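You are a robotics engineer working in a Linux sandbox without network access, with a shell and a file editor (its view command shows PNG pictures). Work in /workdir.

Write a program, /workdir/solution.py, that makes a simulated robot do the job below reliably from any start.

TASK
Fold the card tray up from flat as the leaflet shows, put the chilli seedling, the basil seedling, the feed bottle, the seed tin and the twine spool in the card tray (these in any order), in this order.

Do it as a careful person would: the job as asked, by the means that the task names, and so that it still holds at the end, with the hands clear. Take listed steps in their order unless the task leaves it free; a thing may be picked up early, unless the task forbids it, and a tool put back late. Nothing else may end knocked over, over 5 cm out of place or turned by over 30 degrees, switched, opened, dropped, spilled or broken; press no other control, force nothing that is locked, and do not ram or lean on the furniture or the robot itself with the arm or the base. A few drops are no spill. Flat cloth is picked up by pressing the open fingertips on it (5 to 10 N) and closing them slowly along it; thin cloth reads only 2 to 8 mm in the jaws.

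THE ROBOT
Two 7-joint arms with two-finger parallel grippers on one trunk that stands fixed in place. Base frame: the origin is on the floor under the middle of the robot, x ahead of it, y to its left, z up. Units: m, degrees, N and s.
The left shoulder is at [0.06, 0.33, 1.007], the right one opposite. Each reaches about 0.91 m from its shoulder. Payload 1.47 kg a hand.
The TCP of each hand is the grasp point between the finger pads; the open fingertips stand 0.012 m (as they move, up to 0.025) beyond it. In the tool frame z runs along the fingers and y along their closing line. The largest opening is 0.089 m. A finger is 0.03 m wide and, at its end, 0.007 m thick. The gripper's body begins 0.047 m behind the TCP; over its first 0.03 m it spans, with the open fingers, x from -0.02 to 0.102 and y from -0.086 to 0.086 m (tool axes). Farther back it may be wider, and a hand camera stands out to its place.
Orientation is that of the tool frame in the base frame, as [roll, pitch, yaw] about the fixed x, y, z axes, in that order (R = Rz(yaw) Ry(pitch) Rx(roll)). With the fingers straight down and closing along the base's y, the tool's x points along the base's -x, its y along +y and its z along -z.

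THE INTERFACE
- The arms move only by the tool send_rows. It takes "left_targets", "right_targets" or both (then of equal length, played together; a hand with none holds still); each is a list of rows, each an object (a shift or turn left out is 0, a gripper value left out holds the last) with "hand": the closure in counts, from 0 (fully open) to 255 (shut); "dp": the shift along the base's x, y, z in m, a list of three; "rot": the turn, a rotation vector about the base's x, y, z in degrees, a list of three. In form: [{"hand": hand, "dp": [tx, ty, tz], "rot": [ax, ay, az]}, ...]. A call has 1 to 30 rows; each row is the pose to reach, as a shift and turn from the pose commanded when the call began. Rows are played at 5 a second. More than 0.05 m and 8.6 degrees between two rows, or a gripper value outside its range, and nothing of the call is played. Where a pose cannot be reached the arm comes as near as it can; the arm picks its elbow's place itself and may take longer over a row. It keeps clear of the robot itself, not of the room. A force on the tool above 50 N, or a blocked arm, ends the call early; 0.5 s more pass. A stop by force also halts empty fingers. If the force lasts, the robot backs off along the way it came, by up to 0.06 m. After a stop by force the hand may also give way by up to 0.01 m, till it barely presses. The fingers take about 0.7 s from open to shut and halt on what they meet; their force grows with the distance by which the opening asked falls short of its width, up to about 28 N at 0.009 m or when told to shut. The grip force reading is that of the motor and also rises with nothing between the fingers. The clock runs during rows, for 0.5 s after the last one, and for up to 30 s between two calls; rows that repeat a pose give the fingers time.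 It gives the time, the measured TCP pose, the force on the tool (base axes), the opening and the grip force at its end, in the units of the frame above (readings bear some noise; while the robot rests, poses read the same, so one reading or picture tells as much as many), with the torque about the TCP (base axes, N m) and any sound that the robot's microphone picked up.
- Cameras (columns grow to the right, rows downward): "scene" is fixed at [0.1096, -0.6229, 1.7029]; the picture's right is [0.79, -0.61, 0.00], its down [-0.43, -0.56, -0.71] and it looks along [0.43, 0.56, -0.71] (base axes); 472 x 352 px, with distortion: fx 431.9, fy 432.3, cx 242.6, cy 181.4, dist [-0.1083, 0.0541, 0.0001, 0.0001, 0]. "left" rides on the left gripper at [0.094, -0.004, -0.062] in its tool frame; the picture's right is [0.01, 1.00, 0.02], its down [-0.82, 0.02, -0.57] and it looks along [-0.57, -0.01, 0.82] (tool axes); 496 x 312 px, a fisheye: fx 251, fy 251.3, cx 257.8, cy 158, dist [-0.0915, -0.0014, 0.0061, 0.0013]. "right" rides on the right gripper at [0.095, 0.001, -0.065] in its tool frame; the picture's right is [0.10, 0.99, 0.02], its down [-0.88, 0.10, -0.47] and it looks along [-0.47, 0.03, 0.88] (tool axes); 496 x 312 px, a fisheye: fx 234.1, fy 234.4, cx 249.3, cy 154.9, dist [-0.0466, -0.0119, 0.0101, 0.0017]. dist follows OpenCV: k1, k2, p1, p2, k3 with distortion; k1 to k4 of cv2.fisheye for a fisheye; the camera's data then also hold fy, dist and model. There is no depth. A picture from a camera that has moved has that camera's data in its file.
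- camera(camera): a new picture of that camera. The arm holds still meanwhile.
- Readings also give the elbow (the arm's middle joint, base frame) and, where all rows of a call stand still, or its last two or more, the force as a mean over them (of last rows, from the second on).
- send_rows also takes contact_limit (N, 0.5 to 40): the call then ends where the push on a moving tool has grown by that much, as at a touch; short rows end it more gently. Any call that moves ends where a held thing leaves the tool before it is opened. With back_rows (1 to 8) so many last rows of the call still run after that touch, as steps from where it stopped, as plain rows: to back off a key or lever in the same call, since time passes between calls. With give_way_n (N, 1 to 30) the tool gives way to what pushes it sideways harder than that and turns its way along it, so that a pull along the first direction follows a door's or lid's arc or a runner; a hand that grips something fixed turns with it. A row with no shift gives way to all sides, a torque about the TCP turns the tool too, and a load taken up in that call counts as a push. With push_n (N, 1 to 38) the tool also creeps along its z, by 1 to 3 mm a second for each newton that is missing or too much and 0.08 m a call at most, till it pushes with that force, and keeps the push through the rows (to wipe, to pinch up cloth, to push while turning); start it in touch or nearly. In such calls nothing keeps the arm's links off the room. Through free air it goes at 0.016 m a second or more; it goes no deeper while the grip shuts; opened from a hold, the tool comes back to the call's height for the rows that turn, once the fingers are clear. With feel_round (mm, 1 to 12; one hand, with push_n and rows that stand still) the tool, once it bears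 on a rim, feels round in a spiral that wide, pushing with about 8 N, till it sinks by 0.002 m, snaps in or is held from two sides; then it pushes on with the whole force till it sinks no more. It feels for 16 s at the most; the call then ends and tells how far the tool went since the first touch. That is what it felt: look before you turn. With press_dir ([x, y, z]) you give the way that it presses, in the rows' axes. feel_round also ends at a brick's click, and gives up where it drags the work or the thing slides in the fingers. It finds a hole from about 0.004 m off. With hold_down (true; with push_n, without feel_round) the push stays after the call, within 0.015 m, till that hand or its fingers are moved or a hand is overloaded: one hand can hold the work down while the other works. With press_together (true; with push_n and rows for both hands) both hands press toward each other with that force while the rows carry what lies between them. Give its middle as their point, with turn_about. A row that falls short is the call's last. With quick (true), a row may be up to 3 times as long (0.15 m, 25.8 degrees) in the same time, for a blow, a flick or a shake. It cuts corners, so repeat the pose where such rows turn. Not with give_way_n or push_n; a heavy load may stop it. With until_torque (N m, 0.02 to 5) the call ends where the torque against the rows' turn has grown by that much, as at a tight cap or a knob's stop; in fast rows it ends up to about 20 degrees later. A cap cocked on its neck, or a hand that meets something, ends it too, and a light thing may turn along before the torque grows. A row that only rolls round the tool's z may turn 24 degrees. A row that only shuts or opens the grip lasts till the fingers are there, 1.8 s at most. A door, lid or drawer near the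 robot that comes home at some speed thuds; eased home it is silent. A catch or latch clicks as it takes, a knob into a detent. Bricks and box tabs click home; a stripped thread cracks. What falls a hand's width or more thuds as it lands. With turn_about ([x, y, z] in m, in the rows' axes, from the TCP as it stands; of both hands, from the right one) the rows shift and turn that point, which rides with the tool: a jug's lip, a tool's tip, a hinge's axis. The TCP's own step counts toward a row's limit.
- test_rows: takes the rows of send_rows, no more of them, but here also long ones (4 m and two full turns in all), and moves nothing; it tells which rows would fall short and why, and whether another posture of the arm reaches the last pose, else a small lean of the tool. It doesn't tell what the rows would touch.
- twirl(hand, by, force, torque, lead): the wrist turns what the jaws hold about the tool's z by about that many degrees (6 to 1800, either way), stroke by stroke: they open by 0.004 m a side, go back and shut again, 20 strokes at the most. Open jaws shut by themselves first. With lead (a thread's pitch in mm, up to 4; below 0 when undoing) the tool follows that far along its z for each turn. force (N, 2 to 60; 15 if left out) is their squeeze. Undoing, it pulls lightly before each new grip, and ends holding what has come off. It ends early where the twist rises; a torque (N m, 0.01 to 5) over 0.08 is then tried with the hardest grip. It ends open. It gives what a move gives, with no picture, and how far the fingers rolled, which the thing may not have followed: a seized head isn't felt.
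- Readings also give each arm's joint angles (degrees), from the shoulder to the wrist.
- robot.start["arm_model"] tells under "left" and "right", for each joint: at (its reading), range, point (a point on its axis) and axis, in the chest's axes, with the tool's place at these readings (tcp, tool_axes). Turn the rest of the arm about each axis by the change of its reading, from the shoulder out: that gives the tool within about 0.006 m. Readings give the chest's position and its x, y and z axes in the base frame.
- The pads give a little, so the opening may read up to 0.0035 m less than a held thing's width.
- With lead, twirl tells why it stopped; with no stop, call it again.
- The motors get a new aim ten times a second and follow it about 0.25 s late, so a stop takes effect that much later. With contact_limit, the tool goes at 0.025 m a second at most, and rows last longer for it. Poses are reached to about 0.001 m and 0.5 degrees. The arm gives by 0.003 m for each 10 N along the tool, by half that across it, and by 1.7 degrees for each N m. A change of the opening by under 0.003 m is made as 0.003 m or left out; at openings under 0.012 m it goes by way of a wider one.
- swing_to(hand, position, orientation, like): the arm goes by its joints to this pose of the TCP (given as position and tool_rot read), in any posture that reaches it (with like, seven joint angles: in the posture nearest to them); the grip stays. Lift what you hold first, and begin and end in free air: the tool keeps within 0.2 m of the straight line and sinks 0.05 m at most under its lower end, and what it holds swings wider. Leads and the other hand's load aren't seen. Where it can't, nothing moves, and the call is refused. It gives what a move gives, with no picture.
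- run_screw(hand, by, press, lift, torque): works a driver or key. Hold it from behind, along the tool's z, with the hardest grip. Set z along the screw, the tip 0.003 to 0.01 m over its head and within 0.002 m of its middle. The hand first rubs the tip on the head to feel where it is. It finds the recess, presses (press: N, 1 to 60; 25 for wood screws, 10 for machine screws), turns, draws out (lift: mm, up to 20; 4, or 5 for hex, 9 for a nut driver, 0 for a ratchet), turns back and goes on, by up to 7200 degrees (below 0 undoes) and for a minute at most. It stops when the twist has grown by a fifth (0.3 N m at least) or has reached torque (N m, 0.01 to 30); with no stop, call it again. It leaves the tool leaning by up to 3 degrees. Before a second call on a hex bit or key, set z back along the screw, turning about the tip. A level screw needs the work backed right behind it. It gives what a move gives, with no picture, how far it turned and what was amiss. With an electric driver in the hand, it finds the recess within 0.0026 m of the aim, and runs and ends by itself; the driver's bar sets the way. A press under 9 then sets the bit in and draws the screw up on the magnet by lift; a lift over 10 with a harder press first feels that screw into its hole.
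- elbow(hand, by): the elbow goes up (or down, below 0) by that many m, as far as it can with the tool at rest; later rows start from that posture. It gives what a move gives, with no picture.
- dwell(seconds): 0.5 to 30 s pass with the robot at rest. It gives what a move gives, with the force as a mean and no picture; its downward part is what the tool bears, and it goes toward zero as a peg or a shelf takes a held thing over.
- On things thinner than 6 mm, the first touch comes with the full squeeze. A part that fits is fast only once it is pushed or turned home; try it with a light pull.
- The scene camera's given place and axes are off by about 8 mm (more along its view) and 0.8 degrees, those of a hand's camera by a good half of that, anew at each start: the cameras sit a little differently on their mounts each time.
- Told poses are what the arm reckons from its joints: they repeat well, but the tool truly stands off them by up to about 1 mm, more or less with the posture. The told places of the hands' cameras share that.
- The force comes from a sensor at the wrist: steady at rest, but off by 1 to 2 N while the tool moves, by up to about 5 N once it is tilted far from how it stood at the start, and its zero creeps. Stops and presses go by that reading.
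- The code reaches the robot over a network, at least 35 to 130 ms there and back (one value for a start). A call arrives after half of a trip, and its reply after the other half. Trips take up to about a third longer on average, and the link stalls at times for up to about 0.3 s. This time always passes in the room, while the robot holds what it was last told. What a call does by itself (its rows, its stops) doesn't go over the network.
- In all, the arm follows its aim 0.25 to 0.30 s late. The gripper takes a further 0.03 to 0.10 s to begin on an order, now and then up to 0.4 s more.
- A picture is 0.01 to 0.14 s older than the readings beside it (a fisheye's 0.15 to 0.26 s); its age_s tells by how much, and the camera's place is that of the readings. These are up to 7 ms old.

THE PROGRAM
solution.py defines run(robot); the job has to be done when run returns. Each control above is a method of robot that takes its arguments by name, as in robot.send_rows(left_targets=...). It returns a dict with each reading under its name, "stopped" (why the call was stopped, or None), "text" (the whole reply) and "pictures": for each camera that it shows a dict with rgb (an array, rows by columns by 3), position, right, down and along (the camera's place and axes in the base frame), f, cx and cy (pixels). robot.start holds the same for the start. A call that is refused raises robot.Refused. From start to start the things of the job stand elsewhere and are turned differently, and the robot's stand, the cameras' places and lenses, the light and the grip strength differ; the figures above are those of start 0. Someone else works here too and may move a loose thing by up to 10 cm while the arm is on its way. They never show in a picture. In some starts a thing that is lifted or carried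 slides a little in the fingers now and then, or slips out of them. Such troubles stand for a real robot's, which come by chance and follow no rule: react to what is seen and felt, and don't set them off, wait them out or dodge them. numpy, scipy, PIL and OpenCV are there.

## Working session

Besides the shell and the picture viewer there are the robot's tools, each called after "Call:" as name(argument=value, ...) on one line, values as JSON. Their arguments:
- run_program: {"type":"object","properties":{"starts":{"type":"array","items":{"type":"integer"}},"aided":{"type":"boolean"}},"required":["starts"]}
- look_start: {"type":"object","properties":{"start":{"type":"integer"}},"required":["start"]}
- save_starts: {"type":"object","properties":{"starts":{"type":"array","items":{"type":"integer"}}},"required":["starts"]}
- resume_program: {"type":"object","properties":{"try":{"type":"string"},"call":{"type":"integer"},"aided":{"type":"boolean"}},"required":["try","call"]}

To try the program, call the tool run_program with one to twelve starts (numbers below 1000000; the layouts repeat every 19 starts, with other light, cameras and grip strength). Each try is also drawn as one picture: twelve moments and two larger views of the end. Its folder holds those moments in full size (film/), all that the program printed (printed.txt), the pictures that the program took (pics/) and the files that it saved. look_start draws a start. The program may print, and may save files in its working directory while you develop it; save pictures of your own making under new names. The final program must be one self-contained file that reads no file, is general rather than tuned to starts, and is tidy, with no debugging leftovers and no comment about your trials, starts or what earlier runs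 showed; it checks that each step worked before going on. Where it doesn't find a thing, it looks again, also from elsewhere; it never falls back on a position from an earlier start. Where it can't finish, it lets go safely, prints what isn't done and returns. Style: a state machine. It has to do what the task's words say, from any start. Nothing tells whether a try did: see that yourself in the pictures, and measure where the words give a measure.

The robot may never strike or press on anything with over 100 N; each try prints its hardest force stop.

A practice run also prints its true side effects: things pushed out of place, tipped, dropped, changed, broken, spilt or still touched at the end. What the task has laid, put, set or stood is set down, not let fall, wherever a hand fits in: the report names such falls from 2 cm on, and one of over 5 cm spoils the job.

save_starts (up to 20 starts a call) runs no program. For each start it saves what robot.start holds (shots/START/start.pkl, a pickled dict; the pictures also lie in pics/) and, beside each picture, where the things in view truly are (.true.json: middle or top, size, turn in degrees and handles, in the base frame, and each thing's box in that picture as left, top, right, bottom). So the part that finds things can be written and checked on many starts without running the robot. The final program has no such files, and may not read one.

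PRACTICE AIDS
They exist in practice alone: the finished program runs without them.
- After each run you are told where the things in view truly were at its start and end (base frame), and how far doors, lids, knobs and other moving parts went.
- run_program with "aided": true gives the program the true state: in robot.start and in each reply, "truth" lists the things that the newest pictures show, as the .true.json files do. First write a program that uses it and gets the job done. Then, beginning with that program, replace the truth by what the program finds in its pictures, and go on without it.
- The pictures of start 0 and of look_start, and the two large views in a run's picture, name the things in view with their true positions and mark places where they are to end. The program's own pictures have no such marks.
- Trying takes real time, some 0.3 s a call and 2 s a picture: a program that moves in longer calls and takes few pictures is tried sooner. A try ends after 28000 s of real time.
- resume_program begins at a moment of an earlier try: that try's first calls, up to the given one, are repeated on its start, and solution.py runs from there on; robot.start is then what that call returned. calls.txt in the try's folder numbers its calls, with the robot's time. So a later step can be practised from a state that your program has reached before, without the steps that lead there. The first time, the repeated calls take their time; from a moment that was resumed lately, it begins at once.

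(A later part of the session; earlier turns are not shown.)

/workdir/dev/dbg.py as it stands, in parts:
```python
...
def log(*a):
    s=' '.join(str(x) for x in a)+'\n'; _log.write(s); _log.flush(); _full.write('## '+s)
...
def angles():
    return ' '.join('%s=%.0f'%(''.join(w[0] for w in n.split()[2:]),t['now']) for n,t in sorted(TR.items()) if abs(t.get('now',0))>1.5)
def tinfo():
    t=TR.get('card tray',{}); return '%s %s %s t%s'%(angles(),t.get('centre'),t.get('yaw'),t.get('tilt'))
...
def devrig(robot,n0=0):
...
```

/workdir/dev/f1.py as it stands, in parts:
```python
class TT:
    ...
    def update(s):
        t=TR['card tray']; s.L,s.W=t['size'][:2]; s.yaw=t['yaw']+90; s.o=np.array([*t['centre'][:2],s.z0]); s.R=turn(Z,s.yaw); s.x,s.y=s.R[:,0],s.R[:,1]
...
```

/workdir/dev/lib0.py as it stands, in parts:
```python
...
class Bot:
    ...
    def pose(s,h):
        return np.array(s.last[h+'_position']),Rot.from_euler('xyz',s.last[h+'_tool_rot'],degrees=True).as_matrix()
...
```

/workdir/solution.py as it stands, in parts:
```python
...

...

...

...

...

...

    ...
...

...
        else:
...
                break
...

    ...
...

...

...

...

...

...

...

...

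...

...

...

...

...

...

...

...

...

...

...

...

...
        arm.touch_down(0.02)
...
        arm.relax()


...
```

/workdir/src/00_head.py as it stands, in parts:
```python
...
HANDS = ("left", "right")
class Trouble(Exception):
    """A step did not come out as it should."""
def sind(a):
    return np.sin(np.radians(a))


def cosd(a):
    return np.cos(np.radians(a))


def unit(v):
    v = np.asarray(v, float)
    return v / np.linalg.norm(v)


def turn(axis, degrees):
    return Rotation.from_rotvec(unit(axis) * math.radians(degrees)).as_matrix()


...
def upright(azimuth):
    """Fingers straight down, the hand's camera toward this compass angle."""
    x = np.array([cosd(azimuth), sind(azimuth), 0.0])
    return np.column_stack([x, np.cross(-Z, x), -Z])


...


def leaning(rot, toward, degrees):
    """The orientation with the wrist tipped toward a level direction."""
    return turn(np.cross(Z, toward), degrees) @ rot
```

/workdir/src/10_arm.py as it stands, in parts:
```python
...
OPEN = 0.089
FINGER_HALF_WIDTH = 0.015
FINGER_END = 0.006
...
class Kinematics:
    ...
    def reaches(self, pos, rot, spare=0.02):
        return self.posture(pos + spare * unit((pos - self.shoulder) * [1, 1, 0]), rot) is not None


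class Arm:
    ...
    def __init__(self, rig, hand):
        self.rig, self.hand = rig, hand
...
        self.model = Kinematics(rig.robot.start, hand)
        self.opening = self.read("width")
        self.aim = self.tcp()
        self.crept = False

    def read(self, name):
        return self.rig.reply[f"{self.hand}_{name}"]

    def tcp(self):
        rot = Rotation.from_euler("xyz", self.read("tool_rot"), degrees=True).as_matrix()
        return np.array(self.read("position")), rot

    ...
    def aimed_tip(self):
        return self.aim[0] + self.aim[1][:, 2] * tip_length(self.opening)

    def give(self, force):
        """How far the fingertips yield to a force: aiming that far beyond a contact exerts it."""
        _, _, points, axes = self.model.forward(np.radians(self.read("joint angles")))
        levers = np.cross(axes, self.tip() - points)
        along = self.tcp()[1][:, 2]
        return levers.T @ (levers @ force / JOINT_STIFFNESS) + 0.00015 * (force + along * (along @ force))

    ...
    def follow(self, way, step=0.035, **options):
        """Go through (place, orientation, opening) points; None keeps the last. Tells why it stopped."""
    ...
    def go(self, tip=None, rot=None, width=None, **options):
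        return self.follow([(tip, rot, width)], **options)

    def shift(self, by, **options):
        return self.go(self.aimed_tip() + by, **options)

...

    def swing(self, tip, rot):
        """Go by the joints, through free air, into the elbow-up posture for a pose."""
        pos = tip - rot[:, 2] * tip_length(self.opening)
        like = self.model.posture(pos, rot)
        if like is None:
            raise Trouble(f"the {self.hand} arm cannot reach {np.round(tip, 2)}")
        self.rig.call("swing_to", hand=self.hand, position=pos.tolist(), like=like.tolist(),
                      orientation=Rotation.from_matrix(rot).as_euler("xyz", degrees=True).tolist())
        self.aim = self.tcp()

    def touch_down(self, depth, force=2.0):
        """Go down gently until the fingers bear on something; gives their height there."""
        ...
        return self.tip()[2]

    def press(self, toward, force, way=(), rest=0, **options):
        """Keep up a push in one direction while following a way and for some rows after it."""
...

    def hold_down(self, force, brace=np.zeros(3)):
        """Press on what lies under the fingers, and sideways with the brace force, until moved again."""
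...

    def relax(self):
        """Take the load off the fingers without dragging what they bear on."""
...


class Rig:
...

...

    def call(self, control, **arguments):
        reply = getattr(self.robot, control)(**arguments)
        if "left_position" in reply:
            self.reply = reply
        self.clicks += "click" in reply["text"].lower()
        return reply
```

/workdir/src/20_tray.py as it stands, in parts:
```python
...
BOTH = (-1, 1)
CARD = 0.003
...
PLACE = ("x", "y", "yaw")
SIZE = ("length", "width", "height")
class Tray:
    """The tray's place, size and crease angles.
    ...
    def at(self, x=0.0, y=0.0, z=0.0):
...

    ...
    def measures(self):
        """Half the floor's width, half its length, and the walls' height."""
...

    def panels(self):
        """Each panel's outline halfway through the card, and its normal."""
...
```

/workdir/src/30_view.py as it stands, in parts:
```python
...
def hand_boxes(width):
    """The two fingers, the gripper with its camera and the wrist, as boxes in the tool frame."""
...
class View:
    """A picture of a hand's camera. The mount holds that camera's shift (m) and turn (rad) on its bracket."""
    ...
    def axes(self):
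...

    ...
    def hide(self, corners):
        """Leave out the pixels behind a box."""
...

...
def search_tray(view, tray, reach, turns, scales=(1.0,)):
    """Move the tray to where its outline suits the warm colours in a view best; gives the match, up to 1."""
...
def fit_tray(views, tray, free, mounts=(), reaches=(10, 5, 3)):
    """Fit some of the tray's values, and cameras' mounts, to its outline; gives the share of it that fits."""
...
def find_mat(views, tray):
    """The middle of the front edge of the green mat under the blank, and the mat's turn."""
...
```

```bash
cd /workdir && python3 - <<'E'
s=open('src/10_arm.py').read()
s=s.replace('''        self.rig, self.hand = rig, hand
''','''        self.rig, self.hand = rig, hand
        self.end = 1 if hand == "left" else -1
''')
s=s.replace('''    def swing(self, tip, rot):''','''    def travel(self, tip, rot, width, over):
        """Go straight up to at least some height, across, and down to a pose."""
        self.relax()
        here = self.aimed_tip()
        way = [(np.r_[here[:2], max(here[2], over)], None, None), (np.r_[tip[:2], max(tip[2], over)], rot, width)]
        if abs(azimuth_of(rot) - azimuth_of(self.aim[1])) > 150:
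            way.insert(1, ((way[0][0] + way[1][0]) / 2, upright(0), None))
        self.follow(way + [(tip, None, None)] * int(tip[2] < over))

    def swing(self, tip, rot):''')
s=s.replace('''    def call(self, control''','''    def arm(self, end):
        """The arm on the side of the tray's left (1) or right (-1) end."""
        return self.left if end > 0 else self.right

    def call(self, control''')
open('src/10_arm.py','w').write(s)
s=open('src/00_head.py').read()
s=s.replace('''def leaning(''','''def azimuth_of(rot):
    return math.degrees(math.atan2(rot[1, 0], rot[0, 0]))


def leaning(''')
open('src/00_head.py','w').write(s)
E
cat > src/40_eyes.py <<'E'
class Eyes:
    """Takes pictures with the hands' cameras."""

    def __init__(self, rig):
        self.rig = rig
        self.mounts = {hand: np.zeros(6) for hand in HANDS}

    def snap(self, arm):
        self.rig.call("dwell", seconds=0.5)
        view = View(self.rig.call("camera", camera=arm.hand)["pictures"][arm.hand], self.mounts[arm.hand])
        for each in (self.rig.left, self.rig.right):
            pos, rot = each.tcp()
            for corners in hand_boxes(each.read("width"))[:4 if each is arm else None]:
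                view.hide(pos + corners @ rot.T)
        return view

    def look(self, arm, target, azimuth, height):
        """A picture of a place, with the open fingers some height above it and clear of the line of sight."""
        rot = upright(azimuth)
        tip = target + height * Z + (0.4 * height - 0.06) * rot[:, 0]
        for _ in range(12):
            if arm.model.reaches(tip, rot):
                break
            tip = tip + 0.02 * unit((arm.model.shoulder - tip) * [1, 1, 0])
        arm.travel(tip, rot, OPEN, over=target[2] + 0.14)
        return self.snap(arm)


E
cat > src/50_fold.py <<'E'
# ---------------------------------------------------------------- folding

class Folder:
    """The folding strokes. One hand presses the floor down while the other works."""

    def __init__(self, rig, tray):
        self.rig, self.tray = rig, tray

    def clearance(self):
        """A height for the fingertips above every panel."""
        return max(self.tray["z"] + 0.06, *(outline[:, 2].max() for outline, _ in self.tray.panels())) + 0.025

    def hold_place(self):
        """How far from the floor's middle, toward its own end, a hand holds."""
        return self.tray["length"] / 2 - 0.062

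    def crosswise(self, end, lean):
        """The jaws closing across the tray, the camera and the wrist's lean toward an end."""
        return leaning(upright(self.tray["yaw"] + 90 * end), end * self.tray.axes()[1], lean)

    def hold(self, end, force, side=0):
        """Press the floor down; with a side, stand back from that long wall and brace against a push on it."""
        arm, tray, lean = self.rig.arm(end), self.tray, 13
        spot = tray.at(-0.025 * side, end * self.hold_place())
        arm.travel(spot + 0.07 * Z, self.crosswise(end, lean), 0, self.clearance() + 0.02)
        floor = arm.touch_down(0.075) - FINGER_HALF_WIDTH * sind(lean)
        if abs(floor - tray["z"] - CARD) > 0.004:
            raise Trouble("the holding hand did not find the tray's floor")
        arm.hold_down(force, 6 * side * tray.axes()[0])

    def stand_back(self, end):
        tray = self.tray
        self.rig.arm(end).travel(tray.at(-0.02, end * 0.2, 0.17), self.crosswise(end, 0), None, self.clearance() + 0.04)

    def lift_edge(self, arm, hinge, out, length, angles, force, rot):
        """Raise a panel through some angles by the friction of the shut fingers, pressed on its free edge."""
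        def edge(angle):
            return length * (out * cosd(angle) + Z * sind(angle))

        beside = hinge + out * (edge(angles[0]) @ out + FINGER_END + 0.007)
        rise = edge(angles[0])[2] - 0.008
        arm.travel(beside + max(rise, 0.006) * Z, rot, 0, self.clearance())
        if rise > 0.002:
            arm.go(beside + rise * Z - 0.009 * out, step=0.003)
        else:
            if arm.touch_down(0.02) > self.tray["z"] + 0.002:
                raise Trouble("the fingers came down on the card")
            arm.press(-Z, 4, [(None, None, None)] * 2 + [(arm.aimed_tip() - 0.011 * out, None, None)], step=0.002)
            loaded = arm.aimed_tip() + arm.give(arm.force() - 5 * Z - force * out)
            arm.press(-out, force, [(loaded, None, None)], rest=4, step=0.003)
        for first, last in zip(angles, angles[1:]):
            arc = [(arm.aimed_tip() + edge(a) - edge(first), None, None) for a in np.linspace(first, last, 5)[1:]]
            arm.press(-unit(edge(first + 8 * (first > angles[0]))), force, arc)
            if first == angles[0] and arm.force() @ out < 1.5:
                break
        arm.shift(0.04 * Z + 0.01 * out, step=0.008)

    def lift_wall(self, side, force):
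        tray = self.tray
        w, _, h = tray.measures()
        self.lift_edge(self.rig.left, tray.at(side * w, 0.035 - self.hold_place()), side * tray.axes()[0], h,
                       np.linspace(max(tray["wall", side], 0), 80, 5), force, self.crosswise(1, 0))

    def crease_wall(self, side, top, seconds):
        """Bend a raised long wall far over and keep it there, so that it springs back to upright."""
        arm, tray = self.rig.left, self.tray
        w, _, h = tray.measures()
        y, radius = 0.105 - self.hold_place(), h - 0.01

        def point(x, z):
            return tray.at(side * (w + x), y, z), None, None

        def bent(a):
            return point(radius * cosd(a) + CARD / 2 * sind(a) + FINGER_END, CARD / 2 * (1 - cosd(a)) + radius * sind(a))

        arm.travel(point(h + 0.018, 0.01)[0], self.crosswise(1, 0), 0, self.clearance())
        arm.follow([point(0.011 + h * cosd(a), h * sind(a) - 0.018) for a in range(30, 90, 10)]
                   + [bent(a) for a in np.linspace(90, top, 13)], step=0.012)
        arm.go(bent(top)[0] - arm.give(arm.force()))
        self.rig.call("dwell", seconds=seconds)
        arm.follow([bent(a) for a in np.linspace(top, 90, 7)] + [point(0.04, 0.04)], step=0.012)

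    def astride(self, side, end, x, y, z, width):
        """The jaws astride a long wall: the outer pad x outside the wall and y beyond the ear's crease."""
        w, l, _ = self.tray.measures()
        return self.tray.at(side * (w + x - width / 2), end * (l - CARD + y), z), self.crosswise(end, 8), width

    def crease_ear(self, side, end, seconds):
        """Sweep an ear right round against its wall, so that it springs back to a right angle."""
        arm = self.rig.arm(end)

        def point(x, y, width=0.0, z=0.022):
            return self.astride(side, end, x, y, z, width)

        arm.travel(*point(0.06, 0.036, 0.075), self.clearance())
        arm.follow([point(0, 0.042, 0.035), point(-0.015, 0.046, 0.035), point(-0.028, 0.04, 0.035),
                    point(-0.04, 0.015, 0.02), point(-0.04, -0.01), point(-0.031, -0.027), point(-0.014, -0.032)], step=0.012)
        self.rig.call("dwell", seconds=seconds)
        arm.follow([point(-0.031, -0.027), point(-0.04, -0.01), point(-0.038, 0.024), point(-0.038, 0.024, z=0.08)], step=0.012)

    def square_wall(self, side, end):
        """Nudge a long wall in as far as it goes freely."""
        arm = self.rig.arm(end)

        def point(x, z=0.04):
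            return self.astride(side, end, x, -0.037, z, 0.04)

        arm.travel(*point(0.022), self.clearance())
        arm.follow([point(-0.006)], step=0.002, contact_limit=2)
        arm.follow([point(0.015), point(0.015, 0.08)], step=0.01)

    def lengthwise(self, end, u, z, lean, width):
        """The jaws closing along the tray: the outer pad's end u inside an end's crease, the wrist leaning out."""
        tray = self.tray
        return (tray.at(0, end * (tray["length"] / 2 - u - width / 2 * cosd(lean)), z + width / 2 * sind(lean)),
                leaning(upright(tray["yaw"]), end * tray.axes()[1], lean), width)

    def lift_flap(self, end, force):
        """Bend an end's inner wall up a little, so that a finger fits under it."""
        tray = self.tray
        _, l, h = tray.measures()
        self.lift_edge(self.rig.arm(end), tray.at(0, end * (l + h + 0.0015)), end * tray.axes()[1], h + 0.0045,
                       np.linspace(max(tray["inner", end], 0), 50, 4), force, upright(tray["yaw"]))

    def raise_end(self, end):
        """Pinch the lifted inner wall and draw the end wall upright by it."""
        arm, h = self.rig.arm(end), self.tray["height"]
        outer, inner, depth = h + 0.0015, h + 0.0045, 0.024

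        def grip(wall, flap, lean, width):
            return self.lengthwise(end, depth * sind(lean) - outer * cosd(wall) - inner * cosd(flap) - CARD / 2,
                                   outer * sind(wall) + inner * sind(flap) - depth * cosd(lean), lean, width)

        arm.travel(*self.lengthwise(end, 0.003 - outer - inner, 0.006, 30, 0.05), self.clearance())
        arm.follow([grip(3, 32, 30, 0.045), grip(8, 45, 30, 0.035), grip(14, 55, 30, 0.02), grip(18, 60, 30, 0),
                    (None, None, None)], step=0.007)
        if not 0.001 < arm.read("width") < 0.007:
            raise Trouble("the jaws missed the inner wall")
        arm.follow([grip(a, max(a, 60), 90 - max(a, 60), 0) for a in range(24, 91, 6)])
        arm.follow([self.lengthwise(end, -0.055, 0.1, 0, 0.05), self.lengthwise(end, -0.055, 0.14, 0, 0.05)], step=0.01)

    def roll_end(self, end):
        """Wipe the inner wall over the ears and down inside, and squeeze the two walls together."""
        arm, h = self.rig.arm(end), self.tray["height"]

        def outer(u, z, lean, width):
            return self.lengthwise(end, u, z, lean, width)

        def inner(u, z, lean, width):
            return outer(u - width * cosd(lean), z - width * sind(lean), lean, width)

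        arm.travel(*inner(-0.11, 0.055, 0, 0), self.clearance())
        arm.follow([inner(-0.055, 0.065, 15, 0), inner(-0.025, h + 0.018, 25, 0)], step=0.01)
        arm.follow([inner(0.018 * sind(a) - 0.002, h + 0.002 + 0.018 * cosd(a), 25, 0.024) for a in range(0, 111, 22)]
                   + [outer(-0.002, h - 0.02, 12, 0.024), outer(-0.002, h - 0.028, 0, 0.024)], step=0.004)
        arm.follow([outer(-0.002, h - 0.028, 0, 0.04), outer(-0.002, 0.016, 0, 0.04), outer(-0.002, 0.016, 0, 0.01)], step=0.004)
        arm.go(width=0)
        squeezed = arm.read("width")
        arm.follow([(None, None, 0.03), outer(-0.012, h + 0.03, 0, 0.03)], step=0.015)
        return squeezed

    def lock_end(self, end):
        """Press on an end wall's top to drive its tabs home."""
        arm, h = self.rig.arm(end), self.tray["height"]
        arm.travel(*self.lengthwise(end, 0.005, h + 0.014, 0, 0), self.clearance())
        arm.touch_down(0.02)
        for force in (12, 23):
            arm.go(arm.tip() + arm.give(-force * Z), step=0.003)
        arm.relax()


E
cat > dev/g1.py <<'E'
ITEMS=('chilli seedling','basil seedling','feed bottle','seed tin','twine spool')
def truekey(k):
    S={-1:'front',1:'back'}; E={-1:'right',1:'left'}
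    if k[0]=='wall': return 'card tray %s wall'%S[k[1]]
    if k[0]=='ear': return 'card tray %s %s ear'%(E[k[2]],S[k[1]])
    return 'card tray %s %s'%(E[k[1]],{'outer':'outer wall','top':'wall top','inner':'inner wall'}[k[0]])
def terr(t):
    T=TR['card tray']
    return 'err xy %s z %.1f yaw %.1f LW %s h %.4f'%(np.round((t.at()[:2]-T['centre'][:2])*1000,1),(t['z']-T['foot_top_z'][0])*1000,t['yaw']-T['yaw']-90,np.round((np.array([t['length'],t['width']])-T['size'][:2])*1000,1),t['height'])
def wrap(cls,names):
    for n in names:
        def f(self,*a,_f=getattr(cls,n),_n=n,**k):
            r=_f(self,*a,**k); log('[%d] %.0fs'%(NC[0],self.rig.reply['clock']),_n,a,'' if r is None else r,'|',tinfo()); return r
        setattr(cls,n,f)
wrap(Folder,'hold lift_wall crease_wall crease_ear square_wall lift_flap raise_end roll_end lock_end'.split())
E
cat > dev/e10.py <<'E'
def run(robot):
  try:
    g=devrig(robot); l,r=g.left,g.right; eyes=Eyes(g); t=Tray(0.74); F=Folder(g,t)
    l.swing(np.array([0.45,0.28,1.04]),upright(90)); r.swing(np.array([0.42,-0.25,1.0]),upright(-90))
    v=eyes.snap(l); m=search_tray(v,t,0.3,range(-84,91,6),(0.95,1.05)); sh=fit_tray([v],t,PLACE+SIZE,[v.mount],(14,8,4,3)); log(m,sh,terr(t))
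    vs=[v,eyes.look(l,t.at()-0.03*Y,90,0.3),eyes.look(l,t.at(),0,0.28)]
    sh=fit_tray(vs,t,PLACE+SIZE+('z',),[v.mount],(14,8,4,3)); log(sh,terr(t),v.mount)
    e,yaw=find_mat(vs,t); R=turn(Z,yaw); log('mat',e,yaw)
    for az in (-90,0): eyes.look(r,e+R@[0.19,-0.3,0],yaw+az,0.22)
    F.stand_back(-1) if 0 else eyes.look(r,e+R@[0.15,-0.33,0],yaw-60,0.2)
    it=(np.array([TR[n]['centre'] for n in ITEMS])-e)@R
    goal=e+R@[0.14,it[:,1].max()+0.30,0]
    def drag(p,way):
        l.travel(p+0.02*Z,upright(t['yaw']+45),0,t['z']+0.05); z=l.touch_down(0.04); t['z']=z-CARD
        l.hold_down(6); p0=l.aimed_tip(); R0=l.aim[1]
        l.press(-Z,6,[(p0+d,turn(Z,a)@R0,None) for d,a in way],step=0.01); l.relax()
    for i in range(5):
        d=(goal-t.at())*[1,1,0]; a=yaw-t['yaw']
        if np.linalg.norm(d)>(0.008 if abs(a)<4 else 0.03) or (i==0 and abs(a)<4):
            drag(t.at(),[(d,0)]); t['x']+=d[0]; t['y']+=d[1]
        elif abs(a)>=4:
            p=t.at(0,t['length']/2+0.085); piv=t.at(0,-0.1)
            drag(p,[(turn(Z,b)@(p-piv)+piv-p,b) for b in np.linspace(0,a,7)[1:]]); t['x'],t['y'],_=turn(Z,a)@(t.at()-piv)+piv; t['yaw']+=a
        else: break
        v=eyes.look(l,t.at(),t['yaw']+20,0.24); m=search_tray(v,t,0.12,range(-30,31,5)); sh=fit_tray([v],t,PLACE); log('align',d,'%.1f'%a,m,sh,terr(t),tinfo())
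    vs=[v]+[eyes.look(l,t.at(0,y),t['yaw']+az,h) for y,az,h in ((0.1,-80,0.2),(0.08,0,0.15),(0.1,90,0.18))]
    F.stand_back(1)
    vs+=[eyes.look(r,t.at(0,-y),t['yaw']-az,h) for y,az,h in ((0.12,-80,0.2),(0.08,0,0.15),(0.1,90,0.18))]
    sh=fit_tray(vs,t,PLACE+SIZE,list(eyes.mounts.values()),(14,8,4,3)); log('[%d] calib'%NC[0],sh,terr(t),eyes.mounts)
    def see(e,az=90,h=0.18):
        v=eyes.look(g.arm(e),t.at(0,e*(0.1 if az else 0.14)),t['yaw']+az*e,h)
        for k in t.values:
            if isinstance(k,tuple) and truekey(k) in TR: t[k]=TR[truekey(k)]['now']
        sh=fit_tray([v],t,PLACE); log('  [%d] see %.2f'%(NC[0],sh),terr(t)[:34],tinfo())
        pickle.dump((t.values,eyes.mounts),open('s%03d.pkl'%NC[0],'wb'))
    for s in BOTH:
        F.hold(-1,35,s); see(1)
        for N in (15,18,21):
            F.lift_wall(s,N); see(1)
            if t['wall',s]>30: break
        F.crease_wall(s,160,5); see(1)
    for s in BOTH: F.crease_ear(s,1,1); see(1)
    F.stand_back(1); F.stand_back(-1); F.hold(1,28); see(-1)
    for s in BOTH: F.crease_ear(s,-1,1); see(-1)
    for e in (-1,1):
        if e>0: F.stand_back(-1); F.stand_back(1); F.hold(-1,28); see(1)
        for s in BOTH: F.square_wall(s,e)
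        see(e,0)
        for N in (11,14,17):
            F.lift_flap(e,N); see(e,0)
            if t['inner',e]+t['top',e]>25: break
        F.raise_end(e); see(e,0); F.roll_end(e); see(e,0); F.lock_end(e); see(e,0); see(e)
    F.stand_back(-1); F.stand_back(1); see(-1,0); see(-1)
  except Exception: log(traceback.format_exc())
E
dev/mk dev/g1.py dev/e10.py
```

```text
(no output)
```

Call:
run_program(starts=[3], aided=true)

```text
start 3: the program ran to its end; ended at 428 s after 233 calls; force stops 2, the hardest at 50 N; side effects: order tray is still touched; picture: runs/028_start3/film.png
truly, at the start (base frame, m): card tray middle [0.437, 0.192, 0.748], turned -134.0 degrees; chilli seedling middle [0.375, -0.056, 0.795], turned -22.0 degrees; card tray inside top [0.44, 0.189, 0.749], turned -134.0 degrees; basil seedling middle [0.385, -0.135, 0.795], turned -145.0 degrees; feed bottle middle [0.53, -0.12, 0.793], turned -110.0 degrees; seed tin middle [0.439, -0.091, 0.776], turned -68.0 degrees; twine spool middle [0.454, -0.157, 0.78], turned 176.0 degrees; card tray back wall middle [0.503, 0.128, 0.748], turned to 0.0 degrees (shut 90.0, open 0.0); card tray front wall middle [0.371, 0.256, 0.748], turned to 0.0 degrees (shut 90.0, open 0.0); card tray right outer wall middle [0.34, 0.093, 0.748], turned to 0.0 degrees (shut 90.0, open 0.0); parts board middle [0.431, -0.117, 0.75], turned -108.0 degrees; card tray right back ear middle [0.406, 0.03, 0.748], turned to 0.0 degrees (shut 90.0, open 0.0); card tray right front ear middle [0.276, 0.156, 0.748], turned to 0.0 degrees (shut 90.0, open 0.0); card tray right wall top middle [0.32, 0.071, 0.748], turned to 0.0 degrees (shut 90.0, open 0.0); card tray left outer wall middle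 [0.533, 0.291, 0.748], turned to 0.0 degrees (shut 90.0, open 0.0); card tray left back ear middle [0.598, 0.227, 0.748], turned to 0.0 degrees (shut 90.0, open 0.0)
truly, at the end (base frame, m): card tray middle [0.397, 0.326, 0.748], turned -96.0 degrees; chilli seedling middle [0.375, -0.056, 0.795], turned -22.0 degrees; card tray inside top [0.401, 0.326, 0.749], turned -96.0 degrees; basil seedling middle [0.385, -0.135, 0.795], turned -145.0 degrees; feed bottle middle [0.53, -0.12, 0.793], turned -110.0 degrees; seed tin middle [0.439, -0.091, 0.776], turned -68.0 degrees; twine spool middle [0.454, -0.157, 0.78], turned 176.0 degrees; card tray right inner wall middle [0.376, 0.13, 0.748], turned to 0.0 degrees (shut 90.0, open 0.0); card tray back wall middle [0.462, 0.319, 0.775], turned to 92.1 degrees (shut 90.0, open 0.0); card tray right wall top middle [0.379, 0.159, 0.748], turned to -0.0 degrees (shut 90.0, open 0.0); card tray right outer wall middle [0.383, 0.189, 0.748], turned to 0.0 degrees (shut 90.0, open 0.0); card tray right back ear middle [0.422, 0.203, 0.772], turned to 66.0 degrees (shut 90.0, open 0.0); card tray front wall middle [0.306, 0.336, 0.749], turned to 2.7 degrees (shut 90.0, open 0.0); card tray right front ear middle [0.292, 0.199, 0.749], turned to -0.0 degrees (shut 90.0, open 0.0); card tray left back ear middle [0.448, 0.441, 0.772], turned to 68.0 degrees (shut 90.0, open 0.0); card tray left outer wall middle [0.412, 0.464, 0.748], turned to 0.0 degrees (shut 90.0, open 0.0)
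truly, parts that move: card tray back wall turns from 90 (shut) to 0 (open) degrees: 0 at the start, 0 to 158.6 on the way, 92.1 at the end; card tray front wall turns from 90 (shut) to 0 (open) degrees: 0 at the start, 0 to 17 on the way, 2.7 at the end; card tray right outer wall turns from 90 (shut) to 0 (open) degrees: 0 at the start, 0 to 0.1 on the way, 0 at the end; card tray right back ear turns from 90 (shut) to 0 (open) degrees: 0 at the start, -71.4 to 82.4 on the way, 66 at the end; card tray right front ear turns from 90 (shut) to 0 (open) degrees: 0 at the start, 0 to 0 on the way, -0 at the end; card tray right wall top turns from 90 (shut) to 0 (open) degrees: 0 at the start, 0 to 0 on the way, -0 at the end; card tray left outer wall turns from 90 (shut) to 0 (open) degrees: 0 at the start, 0 to 0.2 on the way, 0 at the end; card tray left back ear turns from 90 (shut) to 0 (open) degrees: 0 at the start, -71.4 to 116 on the way, 68 at the end
```

```bash
cd /workdir; grep -v "stops so far: .'\]" runs/028_start3/log.txt | cut -c1-210 | head -48
```

```text
0.58113587 1.0 err xy [-4.9  1.2] z -6.0 yaw -0.1 LW [4.2 1.4] h 0.0516
1.0 err xy [-1.2 -0.1] z -3.1 yaw -0.1 LW [2.9 1.3] h 0.0515 [ 0.0014  0.0002  0.0001  0.0046 -0.0065 -0.0043]
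mat [0.2654 0.1497 0.7429] -0.7538528442382812
align [-0.0292  0.0517  0.    ] 43.4 0.65871423 0.8354978354978355 err xy [ 0.2 -0.8] z -0.1 yaw -0.3 LW [2.9 1.3] h 0.0515  [0.414, 0.234, 0.748] -135.0 t0
align [-0.0076  0.0104 -0.    ] 44.6 0.67345357 0.8209606986899564 err xy [-0.3 -0.1] z -0.1 yaw -0.2 LW [2.9 1.3] h 0.0515  [0.339, 0.266, 0.748] -99.0 t0
align [ 0.0679 -0.0223 -0.    ] 8.4 0.58235264 0.9452554744525548 err xy [-0.8 -1.3] z -0.3 yaw 0.1 LW [2.9 1.3] h 0.0515  [0.377, 0.254, 0.748] -99.0 t0
align [ 0.0304 -0.0091 -0.    ] 8.2 0.5339446 0.93359375 err xy [ 0.6 -0.5] z -0.1 yaw -0.3 LW [2.9 1.3] h 0.0515  [0.392, 0.249, 0.748] -99.0 t0
align [ 0.014  -0.0049 -0.    ] 8.5 0.45653498 0.8861788617886179 err xy [0.2 0.5] z -0.3 yaw 0.1 LW [2.9 1.3] h 0.0515  [0.376, 0.25, 0.748] -93.0 t0
[78] calib 1.0 err xy [-0.7 -0.3] z -0.3 yaw 0.5 LW [5.4 2.5] h 0.0522 {'left': array([ 0.0013,  0.0012, -0.0059,  0.0072, -0.0071, -0.0023]), 'right': array([ 0.0011, -0.0005,  0.0027, -0.005 ,  0.0053,  0.004
[82] 145s hold (-1, 35, -1)  |  [0.376, 0.251, 0.748] -93.0 t0
  [85] see 1.00 err xy [-0.2 -0.6] z -0.3 yaw 0.5   [0.376, 0.251, 0.748] -93.0 t0
[94] 165s lift_wall (-1, 15)  |  [0.377, 0.251, 0.748] -93.0 t0
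  [97] see 1.00 err xy [ 0.2 -0.1] z -0.3 yaw -0.2  [0.377, 0.251, 0.748] -93.0 t0
[106] 185s lift_wall (-1, 18)  | fw=2 [0.38, 0.251, 0.748] -94.0 t0
  [109] see 1.00 err xy [ 0.1 -0.4] z -0.3 yaw -0.2 fw=2 [0.38, 0.251, 0.748] -94.0 t0
  [115] left ['stopped in row 3 (right hand): the force on the tool passed its limit at 50 N (the readings are from after the stop); the commanded pose is now the measured one']
[118] 205s lift_wall (-1, 21)  | fw=2 [0.388, 0.25, 0.748] -96.0 t0
  [121] see 1.00 err xy [0.2 0.3] z -0.3 yaw -0.2 L fw=2 [0.388, 0.249, 0.748] -96.0 t0
[126] 227s crease_wall (-1, 160, 5)  | fw=2 [0.388, 0.249, 0.748] -96.0 t0
  [129] see 1.00 err xy [0.4 0.5] z -0.3 yaw -0.2 L fw=2 [0.388, 0.249, 0.748] -96.0 t0
[134] 244s hold (-1, 35, 1)  | fw=2 [0.388, 0.25, 0.748] -96.0 t0
  [137] see 1.00 err xy [ 0.3 -0.6] z -0.3 yaw -0.3 fw=2 [0.388, 0.25, 0.748] -96.0 t0
[146] 262s lift_wall (1, 15)  | bw=40 fw=2 [0.386, 0.25, 0.748] -96.0 t0
  [149] see 1.00 err xy [ 0.3 -0.6] z -0.3 yaw 0.4  bw=40 fw=2 [0.386, 0.25, 0.748] -96.0 t0
[154] 283s crease_wall (1, 160, 5)  | bw=92 fw=2 lbe=-38 rbe=-38 [0.386, 0.25, 0.748] -96.0 t0
  [157] see 0.91 err xy [ 1.4 -2.1] z -0.3 yaw 0.7  bw=92 fw=2 lbe=-38 rbe=-38 [0.386, 0.25, 0.748] -96.0 t0
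[161] 297s crease_ear (-1, 1, 1)  | bw=92 fw=2 lbe=-38 rbe=-38 [0.387, 0.25, 0.748] -96.0 t0
  [164] see 0.90 err xy [ 0.6 -2.4] z -0.3 yaw 0.7  bw=92 fw=2 lbe=-38 rbe=-38 [0.387, 0.25, 0.748] -96.0 t0
  [166] left ['stopped in row 14 (left hand): the held thing left the tool; the commanded pose is now the measured one']
[168] 310s crease_ear (1, 1, 1)  | bw=87 fw=3 lbe=68 rbe=-38 [0.39, 0.247, 0.748] -98.0 t0
  [171] see 0.87 err xy [ 0.7 -3.4] z -0.3 yaw 0.9  bw=87 fw=3 lbe=68 rbe=-38 [0.39, 0.247, 0.748] -98.0 t0
[178] 332s hold (1, 28)  | bw=87 fw=3 lbe=68 rbe=-38 [0.39, 0.247, 0.748] -98.0 t0
  [181] see 0.81 err xy [2.  1.3] z -0.3 yaw 0.1 LW bw=87 fw=3 lbe=68 rbe=-38 [0.39, 0.247, 0.748] -98.0 t0
[185] 345s crease_ear (-1, -1, 1)  | bw=87 fw=3 lbe=68 rbe=-38 [0.39, 0.247, 0.748] -98.0 t0
  [188] see 0.85 err xy [1.7 0.8] z -0.3 yaw 0.1 LW bw=87 fw=3 lbe=68 rbe=-38 [0.39, 0.247, 0.748] -98.0 t0
  [190] right ['stopped in row 13 (left hand): the force on the tool passed its limit at 50 N (the readings are from after the stop); the commanded pose is now the measured one']
[192] 358s crease_ear (1, -1, 1)  | bw=86 fw=3 lbe=68 rbe=66 [0.394, 0.255, 0.748] -95.0 t0
  [195] see 0.74 err xy [ 1.1 -1.4] z -0.3 yaw -0.5 bw=86 fw=3 lbe=68 rbe=66 [0.394, 0.255, 0.748] -95.0 t0
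[198] 368s square_wall (-1, -1)  | bw=86 fw=3 lbe=68 rbe=66 [0.394, 0.255, 0.748] -95.0 t0
[201] 376s square_wall (1, -1)  | bw=92 fw=3 lbe=68 rbe=66 [0.392, 0.255, 0.748] -96.0 t0
  [204] see 0.97 err xy [-0.7  0.3] z -0.3 yaw 0.1  bw=92 fw=3 lbe=68 rbe=66 [0.392, 0.255, 0.748] -96.0 t0
[210] 392s lift_flap (-1, 11)  | bw=92 fw=3 lbe=68 rbe=66 [0.394, 0.277, 0.748] -96.0 t0
  [213] see 0.98 err xy [-1.2  0.6] z -0.3 yaw 0.2  bw=92 fw=3 lbe=68 rbe=66 [0.394, 0.277, 0.748] -96.0 t0
[219] 406s lift_flap (-1, 14)  | bw=92 fw=3 lbe=68 rbe=66 [0.396, 0.301, 0.748] -96.0 t0
  [222] see 0.96 err xy [-1.5  0.8] z -0.3 yaw 0.3  bw=92 fw=3 lbe=68 rbe=66 [0.396, 0.301, 0.748] -96.0 t0
[228] 420s lift_flap (-1, 17)  | bw=92 fw=3 lbe=68 rbe=66 [0.397, 0.326, 0.748] -96.0 t0
  [231] see 0.95 err xy [-0.8  0.7] z -0.3 yaw 0.1  bw=92 fw=3 lbe=68 rbe=66 [0.397, 0.326, 0.748] -96.0 t0
Traceback (most recent call last):
```

```bash
cd /workdir && cat > dev/fl <<'E'
#!/bin/bash
# fl run from to : compact full log
awk -v a=$2 -v b=$3 '$1+0>=a && $1+0<=b && $2!="camera" && $2!="dwellx"' /workdir/runs/$1/full.txt | sed -E "s/send_rows //; s/'stops so far: [0-9]+',? ?//; s/; the commanded.*//; s/\[\]//; s/the force on the tool changed by as much as was asked/touch/; ${4:-s/q\[[^]]*\] //}" | cut -c1-200
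E
chmod +x dev/fl; dev/fl 028_start3 20 26; dev/fl 028_start3 36 42;  dev/fl 028_start3 82 94 s/zz//; dev/fl 028_start3 101 106; dev/fl 028_start3 139 146
```

```text
20 left t=33.1 p[0.4359 0.1914 0.7629] F[0.1, 0.0, 0.0] w0.0 g22.6 |  [0.437, 0.192, 0.748] -134.0 t0 
21 left t=35.5 p[0.4356 0.1918 0.7489] F[0.2, 0.3, 0.6] w0.0 g21.6 |  [0.437, 0.192, 0.748] -134.0 t0 ["stopped in row 9 (left hand): touch
22 left t=37.1 p[0.4357 0.1918 0.7488] F[1.2, -0.9, 5.4] w0.0 g22.1 |  [0.437, 0.192, 0.748] -134.0 t0 
23 left t=39.0 p[0.4074 0.243  0.749 ] F[-1.3, -1.7, 9.1] w0.0 g22.0 |  [0.415, 0.234, 0.748] -135.0 t0 
24 left t=39.8 p[0.4076 0.243  0.7498] F[0.0, -0.2, -0.1] w0.0 g22.8 |  [0.414, 0.234, 0.748] -135.0 t0 
25 left t=42.0 p[0.4393 0.229  0.9856] F[0.0, 0.2, -0.2] w0.0889 g0.1 |  [0.414, 0.234, 0.748] -135.0 t0 
26 dwell right t=43.0 p[ 0.421  -0.1994  0.9429] F[-0.1, 0.2, 0.1] w0.0889 g0.1 |  [0.414, 0.234, 0.748] -135.0 t0 
36 left t=63.1 p[0.3395 0.2663 0.7665] F[0.3, 0.1, 0.2] w0.0 g19.7 |  [0.339, 0.266, 0.748] -99.0 t0 
37 left t=66.0 p[0.3401 0.2659 0.7487] F[-0.4, 0.1, 1.0] w0.0 g22.1 |  [0.339, 0.266, 0.748] -99.0 t0 ["stopped in row 12 (left hand): touch
38 left t=67.6 p[0.3401 0.2658 0.7485] F[0.2, 0.8, 6.6] w0.0 g22.3 |  [0.339, 0.266, 0.748] -99.0 t0 
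39 left t=69.8 p[0.4061 0.244  0.7487] F[-1.3, 0.3, 3.8] w0.0 g22.2 |  [0.377, 0.254, 0.748] -99.0 t0 
40 left t=70.6 p[0.4061 0.244  0.7488] F[-0.2, 0.3, 0.8] w0.0 g21.9 |  [0.377, 0.254, 0.748] -99.0 t0 
41 left t=72.8 p[0.4413 0.2507 0.9862] F[0.0, -0.1, -0.2] w0.0885 g0.0 |  [0.377, 0.254, 0.748] -99.0 t0 
42 dwell right t=73.9 p[ 0.421  -0.1993  0.9429] F[0.0, 0.1, 0.0] w0.0889 g0.1 |  [0.377, 0.254, 0.748] -99.0 t0 
82 right t=144.6 p[0.3984 0.1971 0.7519] F[5.7, -0.4, 34.2] w0.0 g22.0 q[ 54  36   2 105  10  27 140] |  [0.376, 0.251, 0.748] -93.0 t0 
83 left t=146.8 p[0.38   0.3631 0.9257] F[0.3, 0.0, -0.2] w0.0889 g0.0 q[-11 -28   4 148   2  60  80] |  [0.376, 0.251, 0.748] -93.0 t0 
84 dwell right t=147.8 p[0.3983 0.1971 0.7519] F[5.5, -0.5, 34.3] w0.0 g21.4 q[ 54  36   2 105  10  27 140] |  [0.376, 0.251, 0.748] -93.0 t0 
86 left t=151.9 p[0.2431 0.24   0.751 ] F[0.6, -0.1, -0.3] w0.0 g22.5 q[ 42 -32 -27 181 -28  31 130] |  [0.376, 0.251, 0.748] -93.0 t0 
87 left t=153.7 p[0.2441 0.2388 0.746 ] F[0.3, -0.2, 0.1] w0.0 g23.1 q[ 42 -29 -27 181 -28  29 130] |  [0.376, 0.251, 0.748] -93.0 t0 ["stopped in row 6 (left hand): touch
88 left t=155.8 p[0.251  0.2393 0.7458] F[-7.5, -0.5, 5.0] w0.0 g22.8 q[ 43 -27 -28 179 -27  28 129] |  [0.376, 0.251, 0.748] -93.0 t0 
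89 left t=157.7 p[0.2517 0.2395 0.7459] F[-14.3, 2.8, 7.6] w0.0 g22.8 q[ 44 -26 -29 178 -26  29 128] |  [0.376, 0.251, 0.748] -93.0 t0 
90 left t=159.0 p[0.2546 0.24   0.7606] F[-12.2, 1.0, -2.4] w0.0 g22.7 q[ 43 -31 -28 177 -25  34 128] | fw=16 [0.377, 0.251, 0.748] -93.0 t0 
91 left t=160.5 p[0.2809 0.237  0.776 ] F[0.2, -0.2, -0.1] w0.0 g22.7 q[ 44 -30 -28 173 -23  36 126] |  [0.377, 0.251, 0.748] -93.0 t0 
92 left t=161.9 p[0.3045 0.2356 0.778 ] F[0.5, -0.4, 0.3] w0.0 g22.0 q[ 45 -24 -30 169 -21  34 124] |  [0.377, 0.251, 0.748] -93.0 t0 
93 left t=163.3 p[0.3266 0.2349 0.7695] F[0.2, -0.2, 0.0] w0.0 g23.1 q[ 48 -17 -32 166 -18  30 120] |  [0.377, 0.251, 0.748] -93.0 t0 
94 left t=165.1 p[0.3169 0.236  0.8093] F[0.5, -0.2, -0.2] w0.0 g22.8 q[ 44 -29 -28 166 -20  42 122] |  [0.377, 0.251, 0.748] -93.0 t0 
101 left t=177.9 p[0.2532 0.2395 0.7458] F[-17.0, 1.6, 6.8] w0.0 g20.0 |  [0.377, 0.251, 0.748] -94.0 t0 
102 left t=179.3 p[0.2571 0.2399 0.7605] F[-16.7, 4.6, -1.0] w0.0 g19.8 | fw=16 [0.379, 0.251, 0.748] -94.0 t0 
103 left t=180.7 p[0.2866 0.2352 0.7767] F[0.3, -0.2, 0.0] w0.0 g19.8 | fw=2 [0.38, 0.251, 0.748] -94.0 t0 
104 left t=182.1 p[0.3111 0.2337 0.7766] F[0.4, -0.2, 0.0] w0.0 g20.6 | fw=2 [0.38, 0.251, 0.748] -94.0 t0 
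105 left t=183.5 p[0.3339 0.2327 0.7643] F[-5.3, 0.4, 1.9] w0.0 g20.3 | fw=2 [0.38, 0.251, 0.748] -94.0 t0 
106 left t=185.3 p[0.3251 0.2334 0.805 ] F[0.3, -0.3, -0.1] w0.0 g20.3 | fw=2 [0.38, 0.251, 0.748] -94.0 t0 
139 left t=250.3 p[0.5162 0.2172 0.7458] F[0.3, -0.1, 0.0] w0.0 g21.9 | fw=2 [0.388, 0.249, 0.748] -96.0 t0 ["stopped in row 6 (left hand): touch
140 left t=252.5 p[0.5097 0.2178 0.7459] F[7.5, -1.9, 1.8] w0.0 g21.8 | fw=2 [0.389, 0.249, 0.748] -96.0 t0 
141 left t=254.3 p[0.5088 0.2179 0.746 ] F[15.6, -0.9, 3.0] w0.0 g22.3 | fw=2 [0.388, 0.25, 0.748] -96.0 t0 
142 left t=255.7 p[0.5047 0.2195 0.7609] F[14.4, -0.3, -1.7] w0.0 g22.7 | bw=17 fw=2 [0.386, 0.25, 0.748] -96.0 t0 
143 left t=257.1 p[0.4953 0.2205 0.7789] F[14.4, 1.0, 4.0] w0.0 g22.5 | bw=39 fw=2 [0.386, 0.25, 0.748] -96.0 t0 
144 left t=258.5 p[0.4806 0.2219 0.791 ] F[12.3, 1.6, 9.8] w0.0 g22.3 | bw=60 fw=2 [0.386, 0.25, 0.748] -96.0 t0 
145 left t=259.9 p[0.461  0.2237 0.7976] F[7.2, 1.3, 14.8] w0.0 g22.6 | bw=83 fw=2 [0.386, 0.25, 0.748] -96.0 t0 
146 left t=261.7 p[0.4634 0.2228 0.8287] F[0.3, 0.0, -0.3] w0.0 g22.9 | bw=40 fw=2 [0.386, 0.25, 0.748] -96.0 t0 
```

```bash
cd /workdir && cat >> dev/g1.py <<'E'
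def resume(robot,n,vals,mounts):
    g=devrig(robot,n); eyes=Eyes(g); t=Tray(0.74); t.values.update(vals)
    for h in HANDS: eyes.mounts[h][:]=mounts[h]
    return g,eyes,t,Folder(g,t)
E
cat > dev/sv <<'E'
#!/usr/bin/env python3
import sys,pickle
v,m=pickle.load(open('/workdir/runs/%s/s%03d.pkl'%(sys.argv[1],int(sys.argv[2])),'rb'))
open('/workdir/dev/saved.py','w').write('SAVED=%r\n'%((int(sys.argv[2])-1,{k:float(x) for k,x in v.items()},{k:x.tolist() for k,x in m.items()}),))
E
chmod +x dev/sv; dev/sv 028_start3 85
cat > dev/e11.py <<'E'
def run(robot):
  try:
    g,eyes,t,F=resume(robot,*SAVED); arm=g.left; w,l,h=t.measures(); s=-1; out=s*t.axes()[0]; hinge=t.at(s*w,-0.035); rot=F.crosswise(1,0)
    def S(tag):
        a=TR['card tray front wall']['now']; f=arm.force(); z=arm.tip()[2]-z0
        log('[%d]'%NC[0],tag,'a %.1f tipz %.1f under %.1f'%(a,z*1000,(0.0523*sind(a)+0.0015*(1-cosd(a))-z)*1000),'Fh %.1f Fv %.1f Fy %.1f T %.1f'%(f@out,f[2],f@t.axes()[1],f@out*sind(a)-f[2]*cosd(a)),TR['card tray']['centre'])
    edge=lambda a:h*(out*cosd(a)+Z*sind(a))
    beside=hinge+out*(h+FINGER_END+0.005)
    arm.travel(beside+0.006*Z,rot,0,t['z']+0.1)
    def load(N):
        global z0
        z0=arm.touch_down(0.02); S('touch')
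        arm.press(-Z,4,[(None,None,None)]*2+[(arm.aimed_tip()-0.009*out,None,None)],step=0.002)
        arm.press(-out,N,[(arm.aimed_tip()+arm.give(arm.force()-5*Z-N*out),None,None)],rest=4,step=0.003); S('load')
    def arc(a0,a1,N,n=4,d=0):
        p=arm.aimed_tip(); arm.press(-unit(edge(d)),N,[(p+edge(a)-edge(a0),None,None) for a in np.linspace(a0,a1,n+1)[1:]]); S(f'arc {a1}')
    for k in range(2):
        load(14); arc(0,18,14); g.call('dwell',seconds=3); S('held')
        arc(18,8,10); arm.go(beside+0.005*Z,step=0.002); S('released')
    load(14)
    for a in range(4,50,8): arc(a,a+8,14,2)
  except Exception: log(traceback.format_exc())
E
dev/mk dev/g1.py dev/saved.py dev/e11.py
```

```text
(no output)
```

Call:
resume_program(try="028_start3", call=84, aided=true)

```text
start 3: the program ran to its end; ended at 190 s after 24 calls; force stops 0; side effects: order tray is still touched; order tray front is still touched; picture: runs/029_start3/film.png
truly, at the start (base frame, m): card tray middle [0.437, 0.192, 0.748], turned -134.0 degrees; chilli seedling middle [0.375, -0.056, 0.795], turned -22.0 degrees; card tray inside top [0.44, 0.189, 0.749], turned -134.0 degrees; basil seedling middle [0.385, -0.135, 0.795], turned -145.0 degrees; feed bottle middle [0.53, -0.12, 0.793], turned -110.0 degrees; seed tin middle [0.439, -0.091, 0.776], turned -68.0 degrees; twine spool middle [0.454, -0.157, 0.78], turned 176.0 degrees; card tray back wall middle [0.503, 0.128, 0.748], turned to 0.0 degrees (shut 90.0, open 0.0); card tray front wall middle [0.371, 0.256, 0.748], turned to 0.0 degrees (shut 90.0, open 0.0); card tray right outer wall middle [0.34, 0.093, 0.748], turned to 0.0 degrees (shut 90.0, open 0.0); parts board middle [0.431,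 -0.117, 0.75], turned -108.0 degrees; card tray right back ear middle [0.406, 0.03, 0.748], turned to 0.0 degrees (shut 90.0, open 0.0); card tray right front ear middle [0.276, 0.156, 0.748], turned to 0.0 degrees (shut 90.0, open 0.0); card tray right wall top middle [0.32, 0.071, 0.748], turned to 0.0 degrees (shut 90.0, open 0.0); card tray left outer wall middle [0.533, 0.291, 0.748], turned to 0.0 degrees (shut 90.0, open 0.0); card tray left back ear middle [0.598, 0.227, 0.748], turned to 0.0 degrees (shut 90.0, open 0.0)
truly, at the end (base frame, m): card tray middle [0.379, 0.251, 0.748], turned -94.0 degrees; chilli seedling middle [0.375, -0.056, 0.795], turned -22.0 degrees; card tray inside top [0.383, 0.251, 0.749], turned -94.0 degrees; basil seedling middle [0.385, -0.135, 0.795], turned -145.0 degrees; feed bottle middle [0.53, -0.12, 0.793], turned -110.0 degrees; seed tin middle [0.439, -0.091, 0.776], turned -68.0 degrees; twine spool middle [0.454, -0.157, 0.78], turned 176.0 degrees; card tray front wall middle [0.294, 0.257, 0.766], turned to 43.0 degrees (shut 90.0, open 0.0); card tray right outer wall middle [0.369, 0.113, 0.748], turned to 0.0 degrees (shut 90.0, open 0.0); card tray back wall middle [0.471, 0.245, 0.748], turned to 0.0 degrees (shut 90.0, open 0.0); card tray right back ear middle [0.46, 0.108, 0.748], turned to 0.0 degrees (shut 90.0, open 0.0); card tray right front ear middle [0.285, 0.12, 0.765], turned to 0.0 degrees (shut 90.0, open 0.0); card tray right wall top middle [0.367, 0.084, 0.748], turned to -0.0 degrees (shut 90.0, open 0.0); card tray right inner wall middle [0.365, 0.054, 0.748], turned to -0.0 degrees (shut 90.0, open 0.0); card tray left front ear middle [0.304, 0.394, 0.765], turned to 0.0 degrees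 (shut 90.0, open 0.0); card tray left outer wall middle [0.388, 0.389, 0.748], turned to 0.1 degrees (shut 90.0, open 0.0)
truly, parts that move: card tray back wall turns from 90 (shut) to 0 (open) degrees: 0 at the start, 0 to 0 on the way, 0 at the end; card tray front wall turns from 90 (shut) to 0 (open) degrees: 0 at the start, 0 to 43 on the way, 43 at the end; card tray right outer wall turns from 90 (shut) to 0 (open) degrees: 0 at the start, 0 to 0 on the way, 0 at the end; card tray right back ear turns from 90 (shut) to 0 (open) degrees: 0 at the start, 0 to 0 on the way, 0 at the end; card tray right front ear turns from 90 (shut) to 0 (open) degrees: 0 at the start, 0 to 0 on the way, 0 at the end; card tray right wall top turns from 90 (shut) to 0 (open) degrees: 0 at the start, 0 to 0 on the way, -0 at the end; card tray left outer wall turns from 90 (shut) to 0 (open) degrees: 0 at the start, 0 to 0.1 on the way, 0.1 at the end; card tray left back ear turns from 90 (shut) to 0 (open) degrees: 0 at the start, 0 to 0 on the way, 0 at the end
```

```bash
cd /workdir && cat $(dev/L)/log.txt | cut -c1-180
```

```text
[86] touch a 0.0 tipz 0.0 under 0.0 Fh -0.2 Fv 0.6 Fy 0.2 T -0.6 [0.376, 0.251, 0.748]
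[88] load a -0.0 tipz 0.0 under -0.0 Fh 13.9 Fv 5.8 Fy -1.4 T -5.8 [0.376, 0.251, 0.748]
[89] arc 18 a 14.5 tipz 13.2 under -0.1 Fh 12.6 Fv -2.5 Fy -1.2 T 5.6 [0.376, 0.251, 0.748]
[90] held a 14.5 tipz 13.2 under -0.1 Fh 12.0 Fv -2.3 Fy 0.1 T 5.2 [0.377, 0.251, 0.748]
[91] arc 8 a 6.0 tipz 5.6 under -0.1 Fh 11.7 Fv -0.3 Fy -0.5 T 1.5 [0.377, 0.251, 0.748]
[92] released a 0.5 tipz 5.7 under -5.2 Fh -0.6 Fv 0.1 Fy -0.4 T -0.1 [0.377, 0.251, 0.748]
[93] touch a 0.5 tipz 0.0 under 0.5 Fh -0.5 Fv -0.1 Fy 0.0 T 0.1 [0.377, 0.251, 0.748]
[95] load a 0.3 tipz -0.1 under 0.4 Fh 13.8 Fv 5.8 Fy -1.6 T -5.7 [0.377, 0.251, 0.748]
[96] arc 18 a 14.2 tipz 12.6 under 0.3 Fh 12.1 Fv -2.9 Fy -1.3 T 5.8 [0.377, 0.251, 0.748]
[97] held a 14.5 tipz 12.9 under 0.2 Fh 11.4 Fv -2.9 Fy -0.4 T 5.7 [0.377, 0.251, 0.748]
[98] arc 8 a 6.0 tipz 5.3 under 0.2 Fh 11.7 Fv -0.3 Fy 0.2 T 1.5 [0.377, 0.251, 0.748]
[99] released a 0.6 tipz 5.2 under -4.7 Fh -0.2 Fv 0.0 Fy -0.2 T -0.0 [0.377, 0.251, 0.748]
[100] touch a 0.6 tipz 0.0 under 0.5 Fh -0.1 Fv -0.3 Fy 0.2 T 0.3 [0.377, 0.251, 0.748]
[102] load a 0.4 tipz 0.1 under 0.3 Fh 13.5 Fv 6.7 Fy 1.9 T -6.6 [0.377, 0.251, 0.748]
[103] arc 12 a 5.4 tipz 4.5 under 0.4 Fh 11.9 Fv -1.3 Fy -0.4 T 2.4 [0.377, 0.251, 0.748]
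[104] arc 20 a 11.9 tipz 10.7 under 0.1 Fh 11.6 Fv -2.1 Fy 1.6 T 4.4 [0.378, 0.251, 0.748]
[105] arc 28 a 18.3 tipz 16.6 under -0.1 Fh 13.5 Fv -1.6 Fy 2.4 T 5.8 [0.379, 0.251, 0.748]
[106] arc 36 a 27.5 tipz 24.3 under 0.0 Fh 12.7 Fv 0.4 Fy 2.8 T 5.5 [0.379, 0.251, 0.748]
[107] arc 44 a 35.3 tipz 30.2 under 0.3 Fh 13.4 Fv 2.9 Fy 3.9 T 5.4 [0.379, 0.251, 0.748]
[108] arc 52 a 43.0 tipz 36.0 under 0.1 Fh 12.1 Fv 4.0 Fy 5.0 T 5.3 [0.379, 0.251, 0.748]
```

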